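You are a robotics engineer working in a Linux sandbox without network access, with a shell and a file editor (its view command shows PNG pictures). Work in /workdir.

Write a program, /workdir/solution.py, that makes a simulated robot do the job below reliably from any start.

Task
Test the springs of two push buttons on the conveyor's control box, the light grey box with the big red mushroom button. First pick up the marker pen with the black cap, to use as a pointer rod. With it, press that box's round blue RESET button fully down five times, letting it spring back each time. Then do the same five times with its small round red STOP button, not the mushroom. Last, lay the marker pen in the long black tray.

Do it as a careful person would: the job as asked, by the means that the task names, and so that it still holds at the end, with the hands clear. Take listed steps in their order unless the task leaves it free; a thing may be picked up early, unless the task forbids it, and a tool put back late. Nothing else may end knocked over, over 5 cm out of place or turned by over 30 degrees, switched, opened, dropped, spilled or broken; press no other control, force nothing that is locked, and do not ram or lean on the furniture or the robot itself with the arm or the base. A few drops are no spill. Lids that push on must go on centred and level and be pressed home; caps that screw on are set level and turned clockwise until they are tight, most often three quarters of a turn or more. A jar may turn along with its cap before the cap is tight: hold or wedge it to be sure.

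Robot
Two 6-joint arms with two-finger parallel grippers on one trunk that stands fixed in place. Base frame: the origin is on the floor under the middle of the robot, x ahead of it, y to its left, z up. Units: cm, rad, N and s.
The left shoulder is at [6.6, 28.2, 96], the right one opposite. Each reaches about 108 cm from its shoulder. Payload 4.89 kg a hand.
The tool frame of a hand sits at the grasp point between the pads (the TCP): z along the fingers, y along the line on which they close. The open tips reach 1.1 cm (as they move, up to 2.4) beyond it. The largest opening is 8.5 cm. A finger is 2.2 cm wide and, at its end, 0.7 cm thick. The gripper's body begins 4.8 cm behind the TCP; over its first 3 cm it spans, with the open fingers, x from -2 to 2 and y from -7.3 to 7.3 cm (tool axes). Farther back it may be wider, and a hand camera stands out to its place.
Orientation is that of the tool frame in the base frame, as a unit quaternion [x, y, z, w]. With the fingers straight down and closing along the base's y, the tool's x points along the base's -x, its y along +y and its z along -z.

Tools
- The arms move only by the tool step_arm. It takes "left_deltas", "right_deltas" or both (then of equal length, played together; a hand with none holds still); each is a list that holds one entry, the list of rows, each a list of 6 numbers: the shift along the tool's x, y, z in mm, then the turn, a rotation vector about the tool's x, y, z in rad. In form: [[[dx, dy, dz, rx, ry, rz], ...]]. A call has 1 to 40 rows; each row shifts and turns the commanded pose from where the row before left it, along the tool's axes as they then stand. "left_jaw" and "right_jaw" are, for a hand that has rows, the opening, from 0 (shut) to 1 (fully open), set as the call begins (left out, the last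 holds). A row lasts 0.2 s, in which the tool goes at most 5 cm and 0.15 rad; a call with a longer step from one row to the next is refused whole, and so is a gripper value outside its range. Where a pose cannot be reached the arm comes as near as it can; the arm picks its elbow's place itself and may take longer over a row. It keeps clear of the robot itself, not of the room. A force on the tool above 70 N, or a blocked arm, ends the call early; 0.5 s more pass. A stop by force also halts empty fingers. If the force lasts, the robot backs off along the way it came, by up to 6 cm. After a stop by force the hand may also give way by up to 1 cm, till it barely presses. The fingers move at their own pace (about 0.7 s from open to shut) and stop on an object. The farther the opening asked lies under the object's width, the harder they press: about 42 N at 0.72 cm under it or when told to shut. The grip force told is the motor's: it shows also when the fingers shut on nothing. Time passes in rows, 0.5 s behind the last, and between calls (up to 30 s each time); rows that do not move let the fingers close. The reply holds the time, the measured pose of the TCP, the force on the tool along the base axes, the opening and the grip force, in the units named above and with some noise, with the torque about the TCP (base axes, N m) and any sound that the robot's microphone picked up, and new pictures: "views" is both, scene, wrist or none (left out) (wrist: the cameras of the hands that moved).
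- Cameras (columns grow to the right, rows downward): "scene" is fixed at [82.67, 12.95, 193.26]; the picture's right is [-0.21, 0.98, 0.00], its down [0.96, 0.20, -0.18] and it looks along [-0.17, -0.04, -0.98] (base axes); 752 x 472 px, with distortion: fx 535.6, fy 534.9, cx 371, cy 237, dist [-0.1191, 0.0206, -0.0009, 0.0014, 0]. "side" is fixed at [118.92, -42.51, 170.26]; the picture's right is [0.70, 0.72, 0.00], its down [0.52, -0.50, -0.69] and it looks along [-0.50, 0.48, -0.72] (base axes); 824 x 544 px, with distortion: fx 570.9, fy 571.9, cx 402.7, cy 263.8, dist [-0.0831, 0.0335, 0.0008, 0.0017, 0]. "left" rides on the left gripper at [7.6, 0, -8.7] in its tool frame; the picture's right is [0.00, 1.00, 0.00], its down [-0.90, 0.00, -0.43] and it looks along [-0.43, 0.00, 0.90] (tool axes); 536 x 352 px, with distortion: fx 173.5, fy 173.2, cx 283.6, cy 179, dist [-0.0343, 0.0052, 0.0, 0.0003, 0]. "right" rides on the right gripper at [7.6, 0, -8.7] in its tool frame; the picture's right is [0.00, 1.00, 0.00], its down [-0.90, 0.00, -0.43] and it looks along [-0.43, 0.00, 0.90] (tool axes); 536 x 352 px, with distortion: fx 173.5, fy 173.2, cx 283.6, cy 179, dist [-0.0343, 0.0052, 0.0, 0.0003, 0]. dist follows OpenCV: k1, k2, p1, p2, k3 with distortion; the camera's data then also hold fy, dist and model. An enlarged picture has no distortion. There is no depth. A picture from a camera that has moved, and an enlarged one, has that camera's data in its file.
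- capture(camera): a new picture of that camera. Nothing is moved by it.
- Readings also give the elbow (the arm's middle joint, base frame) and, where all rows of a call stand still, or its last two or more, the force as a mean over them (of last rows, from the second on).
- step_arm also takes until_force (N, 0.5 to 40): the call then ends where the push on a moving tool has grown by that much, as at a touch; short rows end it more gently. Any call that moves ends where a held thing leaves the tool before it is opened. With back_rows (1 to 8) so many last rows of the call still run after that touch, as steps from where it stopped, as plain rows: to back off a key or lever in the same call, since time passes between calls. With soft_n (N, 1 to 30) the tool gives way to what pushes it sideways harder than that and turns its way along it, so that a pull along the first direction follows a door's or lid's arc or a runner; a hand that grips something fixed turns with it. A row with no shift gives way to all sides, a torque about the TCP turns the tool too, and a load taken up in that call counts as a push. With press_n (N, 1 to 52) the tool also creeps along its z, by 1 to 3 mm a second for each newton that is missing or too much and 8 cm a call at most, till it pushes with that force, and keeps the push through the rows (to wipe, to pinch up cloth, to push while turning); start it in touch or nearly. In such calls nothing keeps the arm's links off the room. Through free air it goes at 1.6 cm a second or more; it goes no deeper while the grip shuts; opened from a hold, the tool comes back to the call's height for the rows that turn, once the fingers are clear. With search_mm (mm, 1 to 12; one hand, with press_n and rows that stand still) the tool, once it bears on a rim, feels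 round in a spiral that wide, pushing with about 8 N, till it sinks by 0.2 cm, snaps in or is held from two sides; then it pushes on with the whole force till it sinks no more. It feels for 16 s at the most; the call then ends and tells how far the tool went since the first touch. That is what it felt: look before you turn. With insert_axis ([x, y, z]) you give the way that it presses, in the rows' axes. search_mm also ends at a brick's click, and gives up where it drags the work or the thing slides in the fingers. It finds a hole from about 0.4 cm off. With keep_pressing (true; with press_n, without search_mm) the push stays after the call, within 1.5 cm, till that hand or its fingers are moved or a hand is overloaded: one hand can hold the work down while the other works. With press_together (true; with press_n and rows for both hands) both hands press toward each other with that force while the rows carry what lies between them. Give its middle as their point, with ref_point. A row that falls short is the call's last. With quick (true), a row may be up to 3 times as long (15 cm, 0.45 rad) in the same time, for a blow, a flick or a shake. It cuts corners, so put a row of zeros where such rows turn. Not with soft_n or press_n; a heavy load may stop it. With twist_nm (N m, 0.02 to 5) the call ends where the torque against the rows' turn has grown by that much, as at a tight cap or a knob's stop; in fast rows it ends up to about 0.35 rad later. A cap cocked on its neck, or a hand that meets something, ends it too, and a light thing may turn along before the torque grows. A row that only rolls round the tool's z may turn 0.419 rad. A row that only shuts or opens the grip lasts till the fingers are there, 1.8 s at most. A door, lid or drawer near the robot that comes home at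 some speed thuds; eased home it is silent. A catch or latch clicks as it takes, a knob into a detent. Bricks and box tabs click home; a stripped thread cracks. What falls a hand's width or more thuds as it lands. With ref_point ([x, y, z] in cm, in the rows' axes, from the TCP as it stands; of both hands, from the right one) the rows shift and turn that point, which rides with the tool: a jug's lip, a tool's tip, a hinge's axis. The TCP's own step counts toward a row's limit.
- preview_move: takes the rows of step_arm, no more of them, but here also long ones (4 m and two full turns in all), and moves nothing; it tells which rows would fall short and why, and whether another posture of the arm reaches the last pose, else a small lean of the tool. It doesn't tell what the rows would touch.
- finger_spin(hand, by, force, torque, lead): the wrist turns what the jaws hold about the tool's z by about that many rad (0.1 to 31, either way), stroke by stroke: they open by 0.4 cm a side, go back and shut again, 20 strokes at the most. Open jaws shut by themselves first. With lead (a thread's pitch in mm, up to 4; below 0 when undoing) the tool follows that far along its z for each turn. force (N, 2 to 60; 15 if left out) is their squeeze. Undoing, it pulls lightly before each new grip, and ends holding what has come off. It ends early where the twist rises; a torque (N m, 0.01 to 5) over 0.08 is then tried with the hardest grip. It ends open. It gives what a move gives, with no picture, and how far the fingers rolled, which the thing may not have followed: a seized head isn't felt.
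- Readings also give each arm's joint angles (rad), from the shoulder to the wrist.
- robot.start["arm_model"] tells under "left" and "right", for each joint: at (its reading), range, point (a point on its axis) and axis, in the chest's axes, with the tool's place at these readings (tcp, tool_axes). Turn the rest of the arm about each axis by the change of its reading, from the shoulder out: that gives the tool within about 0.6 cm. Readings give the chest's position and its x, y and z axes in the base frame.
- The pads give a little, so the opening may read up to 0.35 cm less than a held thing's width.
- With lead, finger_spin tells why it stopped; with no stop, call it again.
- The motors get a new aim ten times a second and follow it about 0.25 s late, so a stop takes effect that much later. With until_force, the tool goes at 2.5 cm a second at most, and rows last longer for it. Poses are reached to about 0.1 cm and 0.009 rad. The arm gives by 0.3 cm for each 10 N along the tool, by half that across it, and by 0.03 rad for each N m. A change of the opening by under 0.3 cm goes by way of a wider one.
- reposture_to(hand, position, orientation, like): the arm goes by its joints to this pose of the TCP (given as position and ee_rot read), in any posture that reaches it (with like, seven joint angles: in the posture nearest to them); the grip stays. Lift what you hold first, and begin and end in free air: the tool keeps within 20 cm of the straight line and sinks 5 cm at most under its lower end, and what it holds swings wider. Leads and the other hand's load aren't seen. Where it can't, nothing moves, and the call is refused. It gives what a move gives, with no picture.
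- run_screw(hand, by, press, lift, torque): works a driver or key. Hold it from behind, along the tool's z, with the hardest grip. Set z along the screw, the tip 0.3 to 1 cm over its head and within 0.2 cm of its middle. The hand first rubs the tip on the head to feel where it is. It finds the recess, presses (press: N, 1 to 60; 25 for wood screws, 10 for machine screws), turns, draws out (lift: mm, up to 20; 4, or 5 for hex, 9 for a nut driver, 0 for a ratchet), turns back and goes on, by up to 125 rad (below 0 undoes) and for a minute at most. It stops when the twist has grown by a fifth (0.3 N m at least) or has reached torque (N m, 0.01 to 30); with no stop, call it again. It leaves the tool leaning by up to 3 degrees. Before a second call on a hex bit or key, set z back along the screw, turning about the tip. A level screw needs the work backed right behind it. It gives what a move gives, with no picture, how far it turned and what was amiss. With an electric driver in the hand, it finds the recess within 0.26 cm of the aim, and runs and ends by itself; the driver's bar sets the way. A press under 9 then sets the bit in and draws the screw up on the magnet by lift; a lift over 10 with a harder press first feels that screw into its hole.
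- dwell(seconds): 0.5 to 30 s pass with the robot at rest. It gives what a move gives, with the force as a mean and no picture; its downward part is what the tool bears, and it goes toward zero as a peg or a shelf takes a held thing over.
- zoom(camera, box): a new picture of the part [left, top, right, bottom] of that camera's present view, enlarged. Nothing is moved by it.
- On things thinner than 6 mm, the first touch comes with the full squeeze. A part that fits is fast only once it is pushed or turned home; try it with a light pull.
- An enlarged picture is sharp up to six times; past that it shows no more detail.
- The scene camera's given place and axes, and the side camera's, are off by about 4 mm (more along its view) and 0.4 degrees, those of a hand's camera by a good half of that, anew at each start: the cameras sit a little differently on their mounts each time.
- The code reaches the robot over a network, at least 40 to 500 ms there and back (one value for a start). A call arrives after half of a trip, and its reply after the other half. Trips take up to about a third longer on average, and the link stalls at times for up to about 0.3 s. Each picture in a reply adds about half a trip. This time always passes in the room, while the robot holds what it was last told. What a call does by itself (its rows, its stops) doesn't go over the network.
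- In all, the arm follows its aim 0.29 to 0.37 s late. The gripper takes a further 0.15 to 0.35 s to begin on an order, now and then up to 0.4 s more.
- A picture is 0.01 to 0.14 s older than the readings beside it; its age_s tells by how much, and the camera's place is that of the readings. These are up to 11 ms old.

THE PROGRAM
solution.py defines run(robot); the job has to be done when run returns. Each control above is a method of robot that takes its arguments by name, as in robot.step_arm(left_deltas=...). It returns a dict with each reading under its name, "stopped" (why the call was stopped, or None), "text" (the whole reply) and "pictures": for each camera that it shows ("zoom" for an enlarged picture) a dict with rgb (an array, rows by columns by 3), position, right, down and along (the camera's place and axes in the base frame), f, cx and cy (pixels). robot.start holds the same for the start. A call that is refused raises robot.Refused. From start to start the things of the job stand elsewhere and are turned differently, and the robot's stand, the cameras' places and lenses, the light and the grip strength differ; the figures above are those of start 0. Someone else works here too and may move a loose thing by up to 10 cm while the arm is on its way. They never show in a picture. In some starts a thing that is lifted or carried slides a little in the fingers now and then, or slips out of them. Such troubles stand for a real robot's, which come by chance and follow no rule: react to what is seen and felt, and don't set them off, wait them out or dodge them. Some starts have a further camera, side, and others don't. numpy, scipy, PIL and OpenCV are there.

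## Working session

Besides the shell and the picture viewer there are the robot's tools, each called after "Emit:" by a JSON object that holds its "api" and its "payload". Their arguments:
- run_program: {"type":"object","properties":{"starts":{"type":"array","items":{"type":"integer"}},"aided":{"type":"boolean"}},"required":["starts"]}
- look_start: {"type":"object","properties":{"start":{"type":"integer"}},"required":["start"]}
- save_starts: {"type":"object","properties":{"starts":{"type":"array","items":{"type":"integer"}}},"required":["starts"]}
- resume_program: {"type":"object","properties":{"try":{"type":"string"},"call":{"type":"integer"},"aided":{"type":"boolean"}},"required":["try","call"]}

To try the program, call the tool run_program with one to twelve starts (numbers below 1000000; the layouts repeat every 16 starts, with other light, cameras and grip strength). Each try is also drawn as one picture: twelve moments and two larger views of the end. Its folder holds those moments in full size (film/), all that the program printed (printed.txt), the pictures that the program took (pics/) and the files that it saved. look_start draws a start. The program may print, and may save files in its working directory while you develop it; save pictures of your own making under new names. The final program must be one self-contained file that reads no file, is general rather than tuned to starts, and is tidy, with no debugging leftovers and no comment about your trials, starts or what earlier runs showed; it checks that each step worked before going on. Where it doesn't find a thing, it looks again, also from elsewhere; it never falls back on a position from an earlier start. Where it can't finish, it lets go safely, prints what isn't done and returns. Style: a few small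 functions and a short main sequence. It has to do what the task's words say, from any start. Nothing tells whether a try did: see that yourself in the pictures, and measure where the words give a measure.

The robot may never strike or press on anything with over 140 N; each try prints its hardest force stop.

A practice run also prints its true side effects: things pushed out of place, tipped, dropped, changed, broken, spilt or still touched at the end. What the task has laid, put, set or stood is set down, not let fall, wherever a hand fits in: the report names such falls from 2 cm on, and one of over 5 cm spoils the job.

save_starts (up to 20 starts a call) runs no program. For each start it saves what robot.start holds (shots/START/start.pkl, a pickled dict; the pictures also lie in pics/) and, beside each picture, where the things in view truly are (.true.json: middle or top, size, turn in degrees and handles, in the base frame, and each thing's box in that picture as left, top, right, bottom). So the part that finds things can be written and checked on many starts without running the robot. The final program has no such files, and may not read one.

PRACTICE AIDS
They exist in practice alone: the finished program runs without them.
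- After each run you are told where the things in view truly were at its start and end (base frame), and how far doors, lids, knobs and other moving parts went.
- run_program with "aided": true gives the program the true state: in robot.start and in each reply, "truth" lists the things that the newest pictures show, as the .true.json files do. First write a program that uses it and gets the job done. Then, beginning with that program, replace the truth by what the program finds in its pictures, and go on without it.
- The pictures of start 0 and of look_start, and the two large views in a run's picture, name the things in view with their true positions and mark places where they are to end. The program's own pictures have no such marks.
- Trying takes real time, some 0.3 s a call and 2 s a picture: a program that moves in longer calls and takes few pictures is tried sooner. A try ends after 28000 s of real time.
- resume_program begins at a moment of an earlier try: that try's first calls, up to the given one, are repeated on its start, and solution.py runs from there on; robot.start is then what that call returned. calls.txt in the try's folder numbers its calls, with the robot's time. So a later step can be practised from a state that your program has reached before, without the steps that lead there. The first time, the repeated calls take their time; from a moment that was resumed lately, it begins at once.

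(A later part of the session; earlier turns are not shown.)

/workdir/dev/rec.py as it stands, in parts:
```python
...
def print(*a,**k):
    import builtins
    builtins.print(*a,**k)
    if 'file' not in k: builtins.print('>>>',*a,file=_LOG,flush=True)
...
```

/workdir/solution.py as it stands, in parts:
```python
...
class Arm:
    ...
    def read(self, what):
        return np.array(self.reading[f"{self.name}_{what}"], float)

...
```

View /workdir/dev/o5.png

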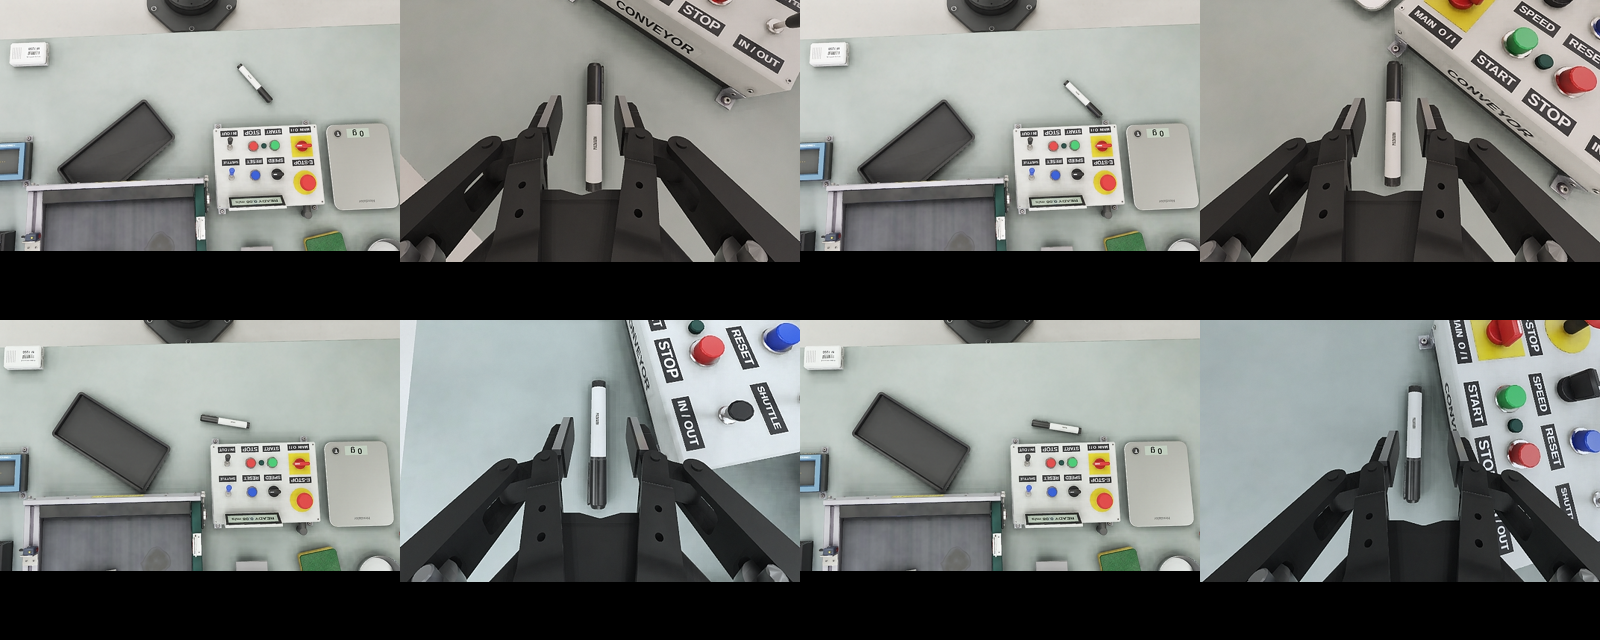

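Emit:
{"api": "run_program", "payload": {"starts": [1020,2012,2013,2014,2015,2016,2017,2018,2019,2020,2021,2022], "aided": false}}

```text
start 1020: the program ran to its end; ended at 288 s after 113 calls; force stops 0; side effects: none; picture: runs/030_start1020/film.png
truly, at the start (base frame, cm): marker pen middle [50.4, 25.9, 80.9], turned -40.0 degrees; reset button middle [81.2, 21.0, 86.8], slid to -0.0 (shut 0.0, open 0.4); belt stop button middle [74.0, 21.0, 86.8], slid to -0.0 (shut 0.0, open 0.4); black parts tray top [80.5, -11.2, 80.4], turned 144.0 degrees; main switch middle [74.5, 33.5, 87.4], turned to 90.0 degrees (shut 0.0, open 90.0); kitchen scale tare button middle [71.4, 44.5, 81.9], slid to -0.0 (shut 0.0, open 0.2); belt start button middle [74.0, 26.5, 86.8], slid to -0.0 (shut 0.0, open 0.4); emergency stop button middle [83.5, 33.5, 88.9], slid to 0.0 (shut 0.0, open 0.8); belt speed dial middle [81.2, 26.5, 87.2], turned to 90.0 degrees (shut 0.0, open 180.0); kitchen scale middle [80.0, 50.0, 80.9], turned -90.0 degrees; belt direction switch middle [72.8, 15.0, 88.6], turned to -25.0 degrees (shut -25.0, open 25.0)
truly, at the end (base frame, cm): marker pen middle [75.7, -8.8, 81.3], turned -59.0 degrees; reset button middle [81.2, 21.0, 86.8], slid to -0.0 (shut 0.0, open 0.4); belt stop button middle [74.0, 21.0, 86.8], slid to -0.0 (shut 0.0, open 0.4); black parts tray top [80.5, -11.2, 80.4], turned 144.0 degrees; radio module middle [53.9, -40.0, 81.5], turned -90.0 degrees
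truly, parts that move: reset button slides from 0 (shut) to 4 (open) mm: -0 at the start, -0 to 4 on the way, -0 at the end; belt stop button slides from 0 (shut) to 4 (open) mm: -0 at the start, -0 to 4 on the way, -0 at the end; main switch turns from 0 (shut) to 90 (open) degrees: 90 at the start, 90 to 90 on the way, 90 at the end; kitchen scale tare button slides from 0 (shut) to 2 (open) mm: -0 at the start, -0 to -0 on the way, -0 at the end; belt start button slides from 0 (shut) to 4 (open) mm: -0 at the start, -0 to -0 on the way, -0 at the end; emergency stop button slides from 0 (shut) to 8 (open) mm: 0 at the start, 0 to 0 on the way, 0 at the end; belt speed dial turns from 0 (shut) to 180 (open) degrees: 90 at the start, 90 to 90 on the way, 90 at the end; belt direction switch turns from -25 (shut) to 25 (open) degrees: -25 at the start, -25 to -25 on the way, -25 at the end
Trying again: the pen slipped out of the fingers
Trying again: the pen slipped out of the fingers
Trying again: the left arm did not get to [ 38.  58. 118.]: stopped in row 2 (left hand): the held thing left the tool; the commanded pose is now the measured one
Trying again: the pen had to be drawn out into the open first
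Done.

start 2012: the program ran to its end; ended at 190 s after 79 calls; force stops 0; side effects: none; picture: runs/030_start2012/film.png
truly, at the start (base frame, cm): marker pen middle [50.4, 25.9, 80.9], turned -40.0 degrees; reset button middle [81.2, 21.0, 86.8], slid to -0.0 (shut 0.0, open 0.4); belt stop button middle [74.0, 21.0, 86.8], slid to -0.0 (shut 0.0, open 0.4); black parts tray top [80.5, -11.2, 80.4], turned 144.0 degrees; main switch middle [74.5, 33.5, 87.4], turned to 90.0 degrees (shut 0.0, open 90.0); belt start button middle [74.0, 26.5, 86.8], slid to -0.0 (shut 0.0, open 0.4); kitchen scale tare button middle [71.4, 44.5, 81.9], slid to -0.0 (shut 0.0, open 0.2); belt direction switch middle [72.8, 15.0, 88.6], turned to -25.0 degrees (shut -25.0, open 25.0)
truly, at the end (base frame, cm): marker pen middle [75.3, -7.9, 81.3], turned -60.0 degrees; reset button middle [81.2, 21.0, 86.8], slid to -0.0 (shut 0.0, open 0.4); belt stop button middle [74.0, 21.0, 86.8], slid to -0.0 (shut 0.0, open 0.4); black parts tray top [80.5, -11.2, 80.4], turned 144.0 degrees; radio module middle [53.9, -40.0, 81.5], turned -90.0 degrees
truly, parts that move: reset button slides from 0 (shut) to 4 (open) mm: -0 at the start, -0 to 4 on the way, -0 at the end; belt stop button slides from 0 (shut) to 4 (open) mm: -0 at the start, -0 to 4 on the way, -0 at the end; main switch turns from 0 (shut) to 90 (open) degrees: 90 at the start, 90 to 90 on the way, 90 at the end; belt start button slides from 0 (shut) to 4 (open) mm: -0 at the start, -0 to -0 on the way, -0 at the end; kitchen scale tare button slides from 0 (shut) to 2 (open) mm: -0 at the start, -0 to -0 on the way, -0 at the end; belt direction switch turns from -25 (shut) to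 25 (open) degrees: -25 at the start, -25 to -25 on the way, -25 at the end; shuttle switch turns from -25 (shut) to 25 (open) degrees: -25 at the start, -25 to -25 on the way, -25 at the end; belt speed dial turns from 0 (shut) to 180 (open) degrees: 90 at the start, 90 to 90 on the way, 90 at the end
Done.

start 2013: the program ran to its end; ended at 165 s after 81 calls; force stops 0; side effects: none; picture: runs/030_start2013/film.png
truly, at the start (base frame, cm): marker pen middle [55.0, -1.1, 80.9], turned -171.0 degrees; reset button middle [91.2, 11.0, 86.8], slid to -0.0 (shut 0.0, open 0.4); belt stop button middle [84.0, 11.0, 86.8], slid to -0.0 (shut 0.0, open 0.4); black parts tray top [78.4, -22.9, 80.4], turned -39.0 degrees; parts tray middle [78.4, -22.9, 81.1], turned -39.0 degrees; radio module middle [53.6, -50.0, 81.5], turned -90.0 degrees; main switch middle [84.5, 23.5, 87.4], turned to 90.0 degrees (shut 0.0, open 90.0)
truly, at the end (base frame, cm): marker pen middle [78.1, -23.0, 81.3], turned -63.0 degrees; reset button middle [91.2, 11.0, 86.8], slid to -0.0 (shut 0.0, open 0.4); belt stop button middle [84.0, 11.0, 86.8], slid to -0.0 (shut 0.0, open 0.4); black parts tray top [78.4, -22.9, 80.4], turned -39.0 degrees; radio module middle [53.6, -50.0, 81.5], turned -90.0 degrees
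truly, parts that move: reset button slides from 0 (shut) to 4 (open) mm: -0 at the start, -0 to 4 on the way, -0 at the end; belt stop button slides from 0 (shut) to 4 (open) mm: -0 at the start, -0 to 4 on the way, -0 at the end; main switch turns from 0 (shut) to 90 (open) degrees: 90 at the start, 90 to 90 on the way, 90 at the end; belt start button slides from 0 (shut) to 4 (open) mm: -0 at the start, -0 to -0 on the way, -0 at the end; belt direction switch turns from -25 (shut) to 25 (open) degrees: -25 at the start, -25 to -25 on the way, -25 at the end; belt speed dial turns from 0 (shut) to 180 (open) degrees: 90 at the start, 90 to 90 on the way, 90 at the end; shuttle switch turns from -25 (shut) to 25 (open) degrees: -25 at the start, -25 to -25 on the way, -25 at the end; emergency stop button slides from 0 (shut) to 8 (open) mm: 0 at the start, 0 to 0 on the way, 0 at the end
Done.

start 2014: the program ran to its end; ended at 161 s after 80 calls; force stops 0; side effects: none; picture: runs/030_start2014/film.png
truly, at the start (base frame, cm): marker pen middle [60.5, 14.0, 80.9], turned -58.0 degrees; reset button middle [81.2, 16.0, 86.8], slid to -0.0 (shut 0.0, open 0.4); belt stop button middle [74.0, 16.0, 86.8], slid to -0.0 (shut 0.0, open 0.4); black parts tray top [67.9, -22.8, 80.4], turned 62.0 degrees; main switch middle [74.5, 28.5, 87.4], turned to 90.0 degrees (shut 0.0, open 90.0); belt start button middle [74.0, 21.5, 86.8], slid to -0.0 (shut 0.0, open 0.4); emergency stop button middle [83.5, 28.5, 88.9], slid to 0.0 (shut 0.0, open 0.8); belt direction switch middle [72.8, 10.0, 88.6], turned to -25.0 degrees (shut -25.0, open 25.0); kitchen scale tare button middle [71.4, 39.5, 81.9], slid to -0.0 (shut 0.0, open 0.2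); belt speed dial middle [81.2, 21.5, 87.2], turned to 90.0 degrees (shut 0.0, open 180.0); shuttle switch middle [80.3, 10.0, 88.6], turned to -25.0 degrees (shut -25.0, open 25.0)
truly, at the end (base frame, cm): marker pen middle [68.2, -22.8, 81.3], turned -118.0 degrees; reset button middle [81.2, 16.0, 86.8], slid to -0.0 (shut 0.0, open 0.4); belt stop button middle [74.0, 16.0, 86.8], slid to -0.0 (shut 0.0, open 0.4); black parts tray top [67.9, -22.8, 80.4], turned 62.0 degrees; radio module middle [46.5, -45.0, 81.5], turned -90.0 degrees
truly, parts that move: reset button slides from 0 (shut) to 4 (open) mm: -0 at the start, -0 to 4 on the way, -0 at the end; belt stop button slides from 0 (shut) to 4 (open) mm: -0 at the start, -0 to 4 on the way, -0 at the end; main switch turns from 0 (shut) to 90 (open) degrees: 90 at the start, 90 to 90 on the way, 90 at the end; belt start button slides from 0 (shut) to 4 (open) mm: -0 at the start, -0 to -0 on the way, -0 at the end; emergency stop button slides from 0 (shut) to 8 (open) mm: 0 at the start, 0 to 0 on the way, 0 at the end; belt direction switch turns from -25 (shut) to 25 (open) degrees: -25 at the start, -25 to -25 on the way, -25 at the end; kitchen scale tare button slides from 0 (shut) to 2 (open) mm: -0 at the start, -0 to -0 on the way, -0 at the end; belt speed dial turns from 0 (shut) to 180 (open) degrees: 90 at the start, 90 to 90 on the way, 90 at the end
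Done.

start 2015: the program ran to its end; ended at 176 s after 86 calls; force stops 0; side effects: none; picture: runs/030_start2015/film.png
truly, at the start (base frame, cm): marker pen middle [57.7, -16.5, 80.9], turned 61.0 degrees; reset button middle [91.2, 11.0, 86.8], slid to -0.0 (shut 0.0, open 0.4); belt stop button middle [84.0, 11.0, 86.8], slid to -0.0 (shut 0.0, open 0.4); black parts tray top [90.9, -19.3, 80.4], turned -23.0 degrees; main switch middle [84.5, 23.5, 87.4], turned to 90.0 degrees (shut 0.0, open 90.0); belt start button middle [84.0, 16.5, 86.8], slid to -0.0 (shut 0.0, open 0.4); kitchen scale tare button middle [81.4, 34.5, 81.9], slid to -0.0 (shut 0.0, open 0.2); belt direction switch middle [82.8, 5.0, 88.6], turned to -25.0 degrees (shut -25.0, open 25.0)
truly, at the end (base frame, cm): marker pen middle [85.8, -17.5, 81.3], turned -60.0 degrees; reset button middle [91.2, 11.0, 86.8], slid to -0.0 (shut 0.0, open 0.4); belt stop button middle [84.0, 11.0, 86.8], slid to -0.0 (shut 0.0, open 0.4); black parts tray top [90.9, -19.3, 80.4], turned -23.0 degrees
truly, parts that move: reset button slides from 0 (shut) to 4 (open) mm: -0 at the start, -0 to 4 on the way, -0 at the end; belt stop button slides from 0 (shut) to 4 (open) mm: -0 at the start, -0 to 4 on the way, -0 at the end; main switch turns from 0 (shut) to 90 (open) degrees: 90 at the start, 90 to 90 on the way, 90 at the end; belt start button slides from 0 (shut) to 4 (open) mm: -0 at the start, -0 to -0 on the way, -0 at the end; kitchen scale tare button slides from 0 (shut) to 2 (open) mm: -0 at the start, -0 to -0 on the way, -0 at the end; belt direction switch turns from -25 (shut) to 25 (open) degrees: -25 at the start, -25 to -25 on the way, -25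 at the end; shuttle switch turns from -25 (shut) to 25 (open) degrees: -25 at the start, -25 to -25 on the way, -25 at the end; belt speed dial turns from 0 (shut) to 180 (open) degrees: 90 at the start, 90 to 90 on the way, 90 at the end
Done.

start 2016: the program ran to its end; ended at 195 s after 79 calls; force stops 0; side effects: none; picture: runs/030_start2016/film.png
truly, at the start (base frame, cm): marker pen middle [66.4, 18.2, 80.9], turned 37.0 degrees; reset button middle [91.2, 16.0, 86.8], slid to -0.0 (shut 0.0, open 0.4); belt stop button middle [84.0, 16.0, 86.8], slid to -0.0 (shut 0.0, open 0.4); black parts tray top [84.0, -19.9, 80.4], turned 127.0 degrees; main switch middle [84.5, 28.5, 87.4], turned to 90.0 degrees (shut 0.0, open 90.0); belt start button middle [84.0, 21.5, 86.8], slid to -0.0 (shut 0.0, open 0.4); kitchen scale tare button middle [81.4, 39.5, 81.9], slid to -0.0 (shut 0.0, open 0.2); belt direction switch middle [82.8, 10.0, 88.6], turned to -25.0 degrees (shut -25.0, open 25.0); emergency stop button middle [93.5, 28.5, 88.9], slid to 0.0 (shut 0.0, open 0.8); belt speed dial middle [91.2, 21.5, 87.2], turned to 90.0 degrees (shut 0.0, open 180.0)
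truly, at the end (base frame, cm): marker pen middle [83.7, -20.5, 81.3], turned -52.0 degrees; reset button middle [91.2, 16.0, 86.8], slid to -0.0 (shut 0.0, open 0.4); belt stop button middle [84.0, 16.0, 86.8], slid to -0.0 (shut 0.0, open 0.4); black parts tray top [84.0, -19.9, 80.4], turned 127.0 degrees; radio module middle [55.4, -45.0, 81.5], turned -90.0 degrees
truly, parts that move: reset button slides from 0 (shut) to 4 (open) mm: -0 at the start, -0 to 4 on the way, -0 at the end; belt stop button slides from 0 (shut) to 4 (open) mm: -0 at the start, -0 to 4 on the way, -0 at the end; main switch turns from 0 (shut) to 90 (open) degrees: 90 at the start, 90 to 90 on the way, 90 at the end; belt start button slides from 0 (shut) to 4 (open) mm: -0 at the start, -0 to -0 on the way, -0 at the end; kitchen scale tare button slides from 0 (shut) to 2 (open) mm: -0 at the start, -0 to -0 on the way, -0 at the end; belt direction switch turns from -25 (shut) to 25 (open) degrees: -25 at the start, -25 to -25 on the way, -25 at the end; emergency stop button slides from 0 (shut) to 8 (open) mm: 0 at the start, 0 to 0 on the way, 0 at the end; belt speed dial turns from 0 (shut) to 180 (open) degrees: 90 at the start, 90 to 90 on the way, 90 at the end
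Done.

start 2017: the program ran to its end; ended at 171 s after 77 calls; force stops 0; side effects: none; picture: runs/030_start2017/film.png
truly, at the start (base frame, cm): marker pen middle [64.7, 20.6, 80.9], turned -145.0 degrees; reset button middle [91.2, 16.0, 86.8], slid to -0.0 (shut 0.0, open 0.4); belt stop button middle [84.0, 16.0, 86.8], slid to -0.0 (shut 0.0, open 0.4); black parts tray top [63.6, -16.2, 80.4], turned 79.0 degrees; parts tray middle [63.6, -16.2, 81.1], turned 79.0 degrees; radio module middle [68.0, -41.5, 81.5], turned -90.0 degrees
truly, at the end (base frame, cm): marker pen middle [63.6, -16.1, 81.3], turned -113.0 degrees; reset button middle [91.2, 16.0, 86.8], slid to -0.0 (shut 0.0, open 0.4); belt stop button middle [84.0, 16.0, 86.8], slid to -0.0 (shut 0.0, open 0.4); black parts tray top [63.6, -16.2, 80.4], turned 79.0 degrees
truly, parts that move: reset button slides from 0 (shut) to 4 (open) mm: -0 at the start, -0 to 4 on the way, -0 at the end; belt stop button slides from 0 (shut) to 4 (open) mm: -0 at the start, -0 to 4 on the way, -0 at the end; belt direction switch turns from -25 (shut) to 25 (open) degrees: -25 at the start, -25 to -25 on the way, -25 at the end; belt start button slides from 0 (shut) to 4 (open) mm: -0 at the start, -0 to -0 on the way, -0 at the end; main switch turns from 0 (shut) to 90 (open) degrees: 90 at the start, 90 to 90 on the way, 90 at the end; shuttle switch turns from -25 (shut) to 25 (open) degrees: -25 at the start, -25 to -25 on the way, -25 at the end; belt speed dial turns from 0 (shut) to 180 (open) degrees: 90 at the start, 90 to 90 on the way, 90 at the end; emergency stop button slides from 0 (shut) to 8 (open) mm: 0 at the start, 0 to 0 on the way, 0 at the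 end
Done.

start 2018: the program ran to its end; ended at 229 s after 93 calls; force stops 0; side effects: none; picture: runs/030_start2018/film.png
truly, at the start (base frame, cm): marker pen middle [47.8, 2.3, 80.9], turned 69.0 degrees; reset button middle [86.2, 21.0, 86.8], slid to -0.0 (shut 0.0, open 0.4); belt stop button middle [79.0, 21.0, 86.8], slid to -0.0 (shut 0.0, open 0.4); black parts tray top [76.4, -19.7, 80.4], turned 119.0 degrees; belt start button middle [79.0, 26.5, 86.8], slid to -0.0 (shut 0.0, open 0.4); main switch middle [79.5, 33.5, 87.4], turned to 90.0 degrees (shut 0.0, open 90.0); belt direction switch middle [77.8, 15.0, 88.6], turned to -25.0 degrees (shut -25.0, open 25.0); parts tray middle [76.4, -19.7, 81.1], turned 119.0 degrees; radio module middle [52.8, -40.0, 81.5], turned -90.0 degrees; belt speed dial middle [86.2, 26.5, 87.2], turned to 90.0 degrees (shut 0.0, open 180.0); shuttle switch middle [85.3, 15.0, 88.6], turned to -25.0 degrees (shut -25.0, open 25.0); emergency stop button middle [88.5, 33.5, 88.9], slid to 0.0 (shut 0.0, open 0.8); kitchen scale tare button middle [76.4, 44.5, 81.9], slid to -0.0 (shut 0.0, open 0.2)
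truly, at the end (base frame, cm): marker pen middle [76.2, -20.0, 81.2], turned -73.0 degrees; reset button middle [86.2, 21.0, 86.8], slid to -0.0 (shut 0.0, open 0.4); belt stop button middle [79.0, 21.0, 86.8], slid to -0.0 (shut 0.0, open 0.4); black parts tray top [76.4, -19.7, 80.4], turned 119.0 degrees; radio module middle [52.8, -40.0, 81.5], turned -90.0 degrees
truly, parts that move: reset button slides from 0 (shut) to 4 (open) mm: -0 at the start, -0 to 4 on the way, -0 at the end; belt stop button slides from 0 (shut) to 4 (open) mm: -0 at the start, -0 to 4 on the way, -0 at the end; belt start button slides from 0 (shut) to 4 (open) mm: -0 at the start, -0 to -0 on the way, -0 at the end; main switch turns from 0 (shut) to 90 (open) degrees: 90 at the start, 90 to 90 on the way, 90 at the end; belt direction switch turns from -25 (shut) to 25 (open) degrees: -25 at the start, -25 to -25 on the way, -25 at the end; belt speed dial turns from 0 (shut) to 180 (open) degrees: 90 at the start, 90 to 90 on the way, 90 at the end; shuttle switch turns from -25 (shut) to 25 (open) degrees: -25 at the start, -25 to -25 on the way, -25 at the end; emergency stop button slides from 0 (shut) to 8 (open) mm: 0 at the start, 0 to 0 on the way, 0 at the end
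Trying again: the pen slipped out of the fingers
Done.

start 2019: the program ran to its end; ended at 160 s after 79 calls; force stops 0; side effects: none; picture: runs/030_start2019/film.png
truly, at the start (base frame, cm): marker pen middle [65.2, -28.5, 80.9], turned -37.0 degrees; reset button middle [86.2, 21.0, 86.8], slid to -0.0 (shut 0.0, open 0.4); belt stop button middle [79.0, 21.0, 86.8], slid to -0.0 (shut 0.0, open 0.4); black parts tray top [96.1, -14.6, 93.2], turned 76.0 degrees; main switch middle [79.5, 33.5, 87.4], turned to 90.0 degrees (shut 0.0, open 90.0); belt start button middle [79.0, 26.5, 86.8], slid to -0.0 (shut 0.0, open 0.4); belt direction switch middle [77.8, 15.0, 88.6], turned to -25.0 degrees (shut -25.0, open 25.0); emergency stop button middle [88.5, 33.5, 88.9], slid to 0.0 (shut 0.0, open 0.8); kitchen scale tare button middle [76.4, 44.5, 81.9], slid to -0.0 (shut 0.0, open 0.2); belt speed dial middle [86.2, 26.5, 87.2], turned to 90.0 degrees (shut 0.0, open 180.0); shuttle switch middle [85.3, 15.0, 88.6], turned to -25.0 degrees (shut -25.0, open 25.0); kitchen scale middle [85.0, 50.0, 80.9], turned -90.0 degrees
truly, at the end (base frame, cm): marker pen middle [95.5, -14.7, 94.0], turned 65.0 degrees; reset button middle [86.2, 21.0, 86.8], slid to -0.0 (shut 0.0, open 0.4); belt stop button middle [79.0, 21.0, 86.8], slid to -0.0 (shut 0.0, open 0.4); black parts tray top [96.1, -14.6, 93.2], turned 76.0 degrees
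truly, parts that move: reset button slides from 0 (shut) to 4 (open) mm: -0 at the start, -0 to 4 on the way, -0 at the end; belt stop button slides from 0 (shut) to 4 (open) mm: -0 at the start, -0 to 4 on the way, -0 at the end; main switch turns from 0 (shut) to 90 (open) degrees: 90 at the start, 90 to 90 on the way, 90 at the end; belt start button slides from 0 (shut) to 4 (open) mm: -0 at the start, -0 to -0 on the way, -0 at the end; belt direction switch turns from -25 (shut) to 25 (open) degrees: -25 at the start, -25 to -25 on the way, -25 at the end; emergency stop button slides from 0 (shut) to 8 (open) mm: 0 at the start, 0 to 0 on the way, 0 at the end; kitchen scale tare button slides from 0 (shut) to 2 (open) mm: -0 at the start, -0 to -0 on the way, -0 at the end; belt speed dial turns from 0 (shut) to 180 (open) degrees: 90 at the start, 90 to 90 on the way, 90 at the end
Done.

start 2020: the program ran to its end; ended at 222 s after 83 calls; force stops 0; side effects: none; picture: runs/030_start2020/film.png
truly, at the start (base frame, cm): marker pen middle [62.9, -0.9, 80.9], turned -19.0 degrees; reset button middle [81.2, 11.0, 86.8], slid to -0.0 (shut 0.0, open 0.4); belt stop button middle [74.0, 11.0, 86.8], slid to -0.0 (shut 0.0, open 0.4); black parts tray top [78.6, -15.6, 80.4], turned -167.0 degrees; main switch middle [74.5, 23.5, 87.4], turned to 90.0 degrees (shut 0.0, open 90.0); belt direction switch middle [72.8, 5.0, 88.6], turned to -25.0 degrees (shut -25.0, open 25.0); belt start button middle [74.0, 16.5, 86.8], slid to -0.0 (shut 0.0, open 0.4); kitchen scale tare button middle [71.4, 34.5, 81.9], slid to -0.0 (shut 0.0, open 0.2); shuttle switch middle [80.3, 5.0, 88.6], turned to -25.0 degrees (shut -25.0, open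 25.0); parts tray middle [78.6, -15.6, 81.1], turned -167.0 degrees; emergency stop button middle [83.5, 23.5, 88.9], slid to 0.0 (shut 0.0, open 0.8); belt speed dial middle [81.2, 16.5, 87.2], turned to 90.0 degrees (shut 0.0, open 180.0)
truly, at the end (base frame, cm): marker pen middle [73.7, -16.6, 81.3], turned 37.0 degrees; reset button middle [81.2, 11.0, 86.8], slid to -0.0 (shut 0.0, open 0.4); belt stop button middle [74.0, 11.0, 86.8], slid to -0.0 (shut 0.0, open 0.4); black parts tray top [78.6, -15.6, 80.4], turned -167.0 degrees; radio module middle [58.0, -46.5, 81.5], turned -90.0 degrees
truly, parts that move: reset button slides from 0 (shut) to 4 (open) mm: -0 at the start, -0 to 4 on the way, -0 at the end; belt stop button slides from 0 (shut) to 4 (open) mm: -0 at the start, -0 to 4 on the way, -0 at the end; main switch turns from 0 (shut) to 90 (open) degrees: 90 at the start, 90 to 90 on the way, 90 at the end; belt direction switch turns from -25 (shut) to 25 (open) degrees: -25 at the start, -25 to -25 on the way, -25 at the end; belt start button slides from 0 (shut) to 4 (open) mm: -0 at the start, -0 to -0 on the way, -0 at the end; kitchen scale tare button slides from 0 (shut) to 2 (open) mm: -0 at the start, -0 to -0 on the way, -0 at the end; shuttle switch turns from -25 (shut) to 25 (open) degrees: -25 at the start, -25 to -25 on the way, -25 at the end; emergency stop button slides from 0 (shut) to 8 (open) mm: 0 at the start, 0 to 0 on the way, 0 at the end
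Trying again: the pen was not where it had been seen
Done.

start 2021: the program ran to its end; ended at 167 s after 86 calls; force stops 0; side effects: none; picture: runs/030_start2021/film.png
truly, at the start (base frame, cm): marker pen middle [67.6, 10.2, 80.9], turned -100.0 degrees; reset button middle [86.2, 16.0, 86.8], slid to -0.0 (shut 0.0, open 0.4); belt stop button middle [79.0, 16.0, 86.8], slid to -0.0 (shut 0.0, open 0.4); black parts tray top [72.3, -20.5, 80.4], turned -123.0 degrees; parts tray middle [72.3, -20.5, 81.1], turned -123.0 degrees; main switch middle [79.5, 28.5, 87.4], turned to 90.0 degrees (shut 0.0, open 90.0); belt start button middle [79.0, 21.5, 86.8], slid to -0.0 (shut 0.0, open 0.4)
truly, at the end (base frame, cm): marker pen middle [71.9, -20.5, 81.3], turned 69.0 degrees; reset button middle [86.2, 16.0, 86.8], slid to -0.0 (shut 0.0, open 0.4); belt stop button middle [79.0, 16.0, 86.8], slid to -0.0 (shut 0.0, open 0.4); black parts tray top [72.3, -20.5, 80.4], turned -123.0 degrees; radio module middle [48.6, -45.0, 81.5], turned -90.0 degrees
truly, parts that move: reset button slides from 0 (shut) to 4 (open) mm: -0 at the start, -0 to 4 on the way, -0 at the end; belt stop button slides from 0 (shut) to 4 (open) mm: -0 at the start, -0 to 4 on the way, -0 at the end; main switch turns from 0 (shut) to 90 (open) degrees: 90 at the start, 90 to 90 on the way, 90 at the end; belt start button slides from 0 (shut) to 4 (open) mm: -0 at the start, -0 to -0 on the way, -0 at the end; belt direction switch turns from -25 (shut) to 25 (open) degrees: -25 at the start, -25 to -25 on the way, -25 at the end; shuttle switch turns from -25 (shut) to 25 (open) degrees: -25 at the start, -25 to -25 on the way, -25 at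 the end; belt speed dial turns from 0 (shut) to 180 (open) degrees: 90 at the start, 90 to 90 on the way, 90 at the end; emergency stop button slides from 0 (shut) to 8 (open) mm: 0 at the start, 0 to 0 on the way, 0 at the end
Done.

start 2022: the program ran to its end; ended at 192 s after 85 calls; force stops 0; side effects: none; picture: runs/030_start2022/film.png
truly, at the start (base frame, cm): marker pen middle [58.4, -3.1, 80.9], turned 114.0 degrees; reset button middle [86.2, 16.0, 86.8], slid to -0.0 (shut 0.0, open 0.4); belt stop button middle [79.0, 16.0, 86.8], slid to -0.0 (shut 0.0, open 0.4); black parts tray top [60.3, -21.9, 80.4], turned 167.0 degrees; main switch middle [79.5, 28.5, 87.4], turned to 90.0 degrees (shut 0.0, open 90.0); belt start button middle [79.0, 21.5, 86.8], slid to -0.0 (shut 0.0, open 0.4); belt direction switch middle [77.8, 10.0, 88.6], turned to -25.0 degrees (shut -25.0, open 25.0); kitchen scale tare button middle [76.4, 39.5, 81.9], slid to -0.0 (shut 0.0, open 0.2); belt speed dial middle [86.2, 21.5, 87.2], turned to 90.0 degrees (shut 0.0, open 180.0)
truly, at the end (base frame, cm): marker pen middle [60.7, -22.3, 81.3], turned 0.0 degrees; reset button middle [86.2, 16.0, 86.8], slid to -0.0 (shut 0.0, open 0.4); belt stop button middle [79.0, 16.0, 86.8], slid to -0.0 (shut 0.0, open 0.4); black parts tray top [60.3, -21.9, 80.4], turned 167.0 degrees
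truly, parts that move: reset button slides from 0 (shut) to 4 (open) mm: -0 at the start, -0 to 4 on the way, -0 at the end; belt stop button slides from 0 (shut) to 4 (open) mm: -0 at the start, -0 to 4 on the way, -0 at the end; main switch turns from 0 (shut) to 90 (open) degrees: 90 at the start, 90 to 90 on the way, 90 at the end; belt start button slides from 0 (shut) to 4 (open) mm: -0 at the start, -0 to -0 on the way, -0 at the end; belt direction switch turns from -25 (shut) to 25 (open) degrees: -25 at the start, -25 to -25 on the way, -25 at the end; kitchen scale tare button slides from 0 (shut) to 2 (open) mm: -0 at the start, -0 to -0 on the way, -0 at the end; belt speed dial turns from 0 (shut) to 180 (open) degrees: 90 at the start, 90 to 90 on the way, 90 at the end; shuttle switch turns from -25 (shut) to 25 (open) degrees: -25 at the start, -25 to -25 on the way, -25 at the end
Done.
```

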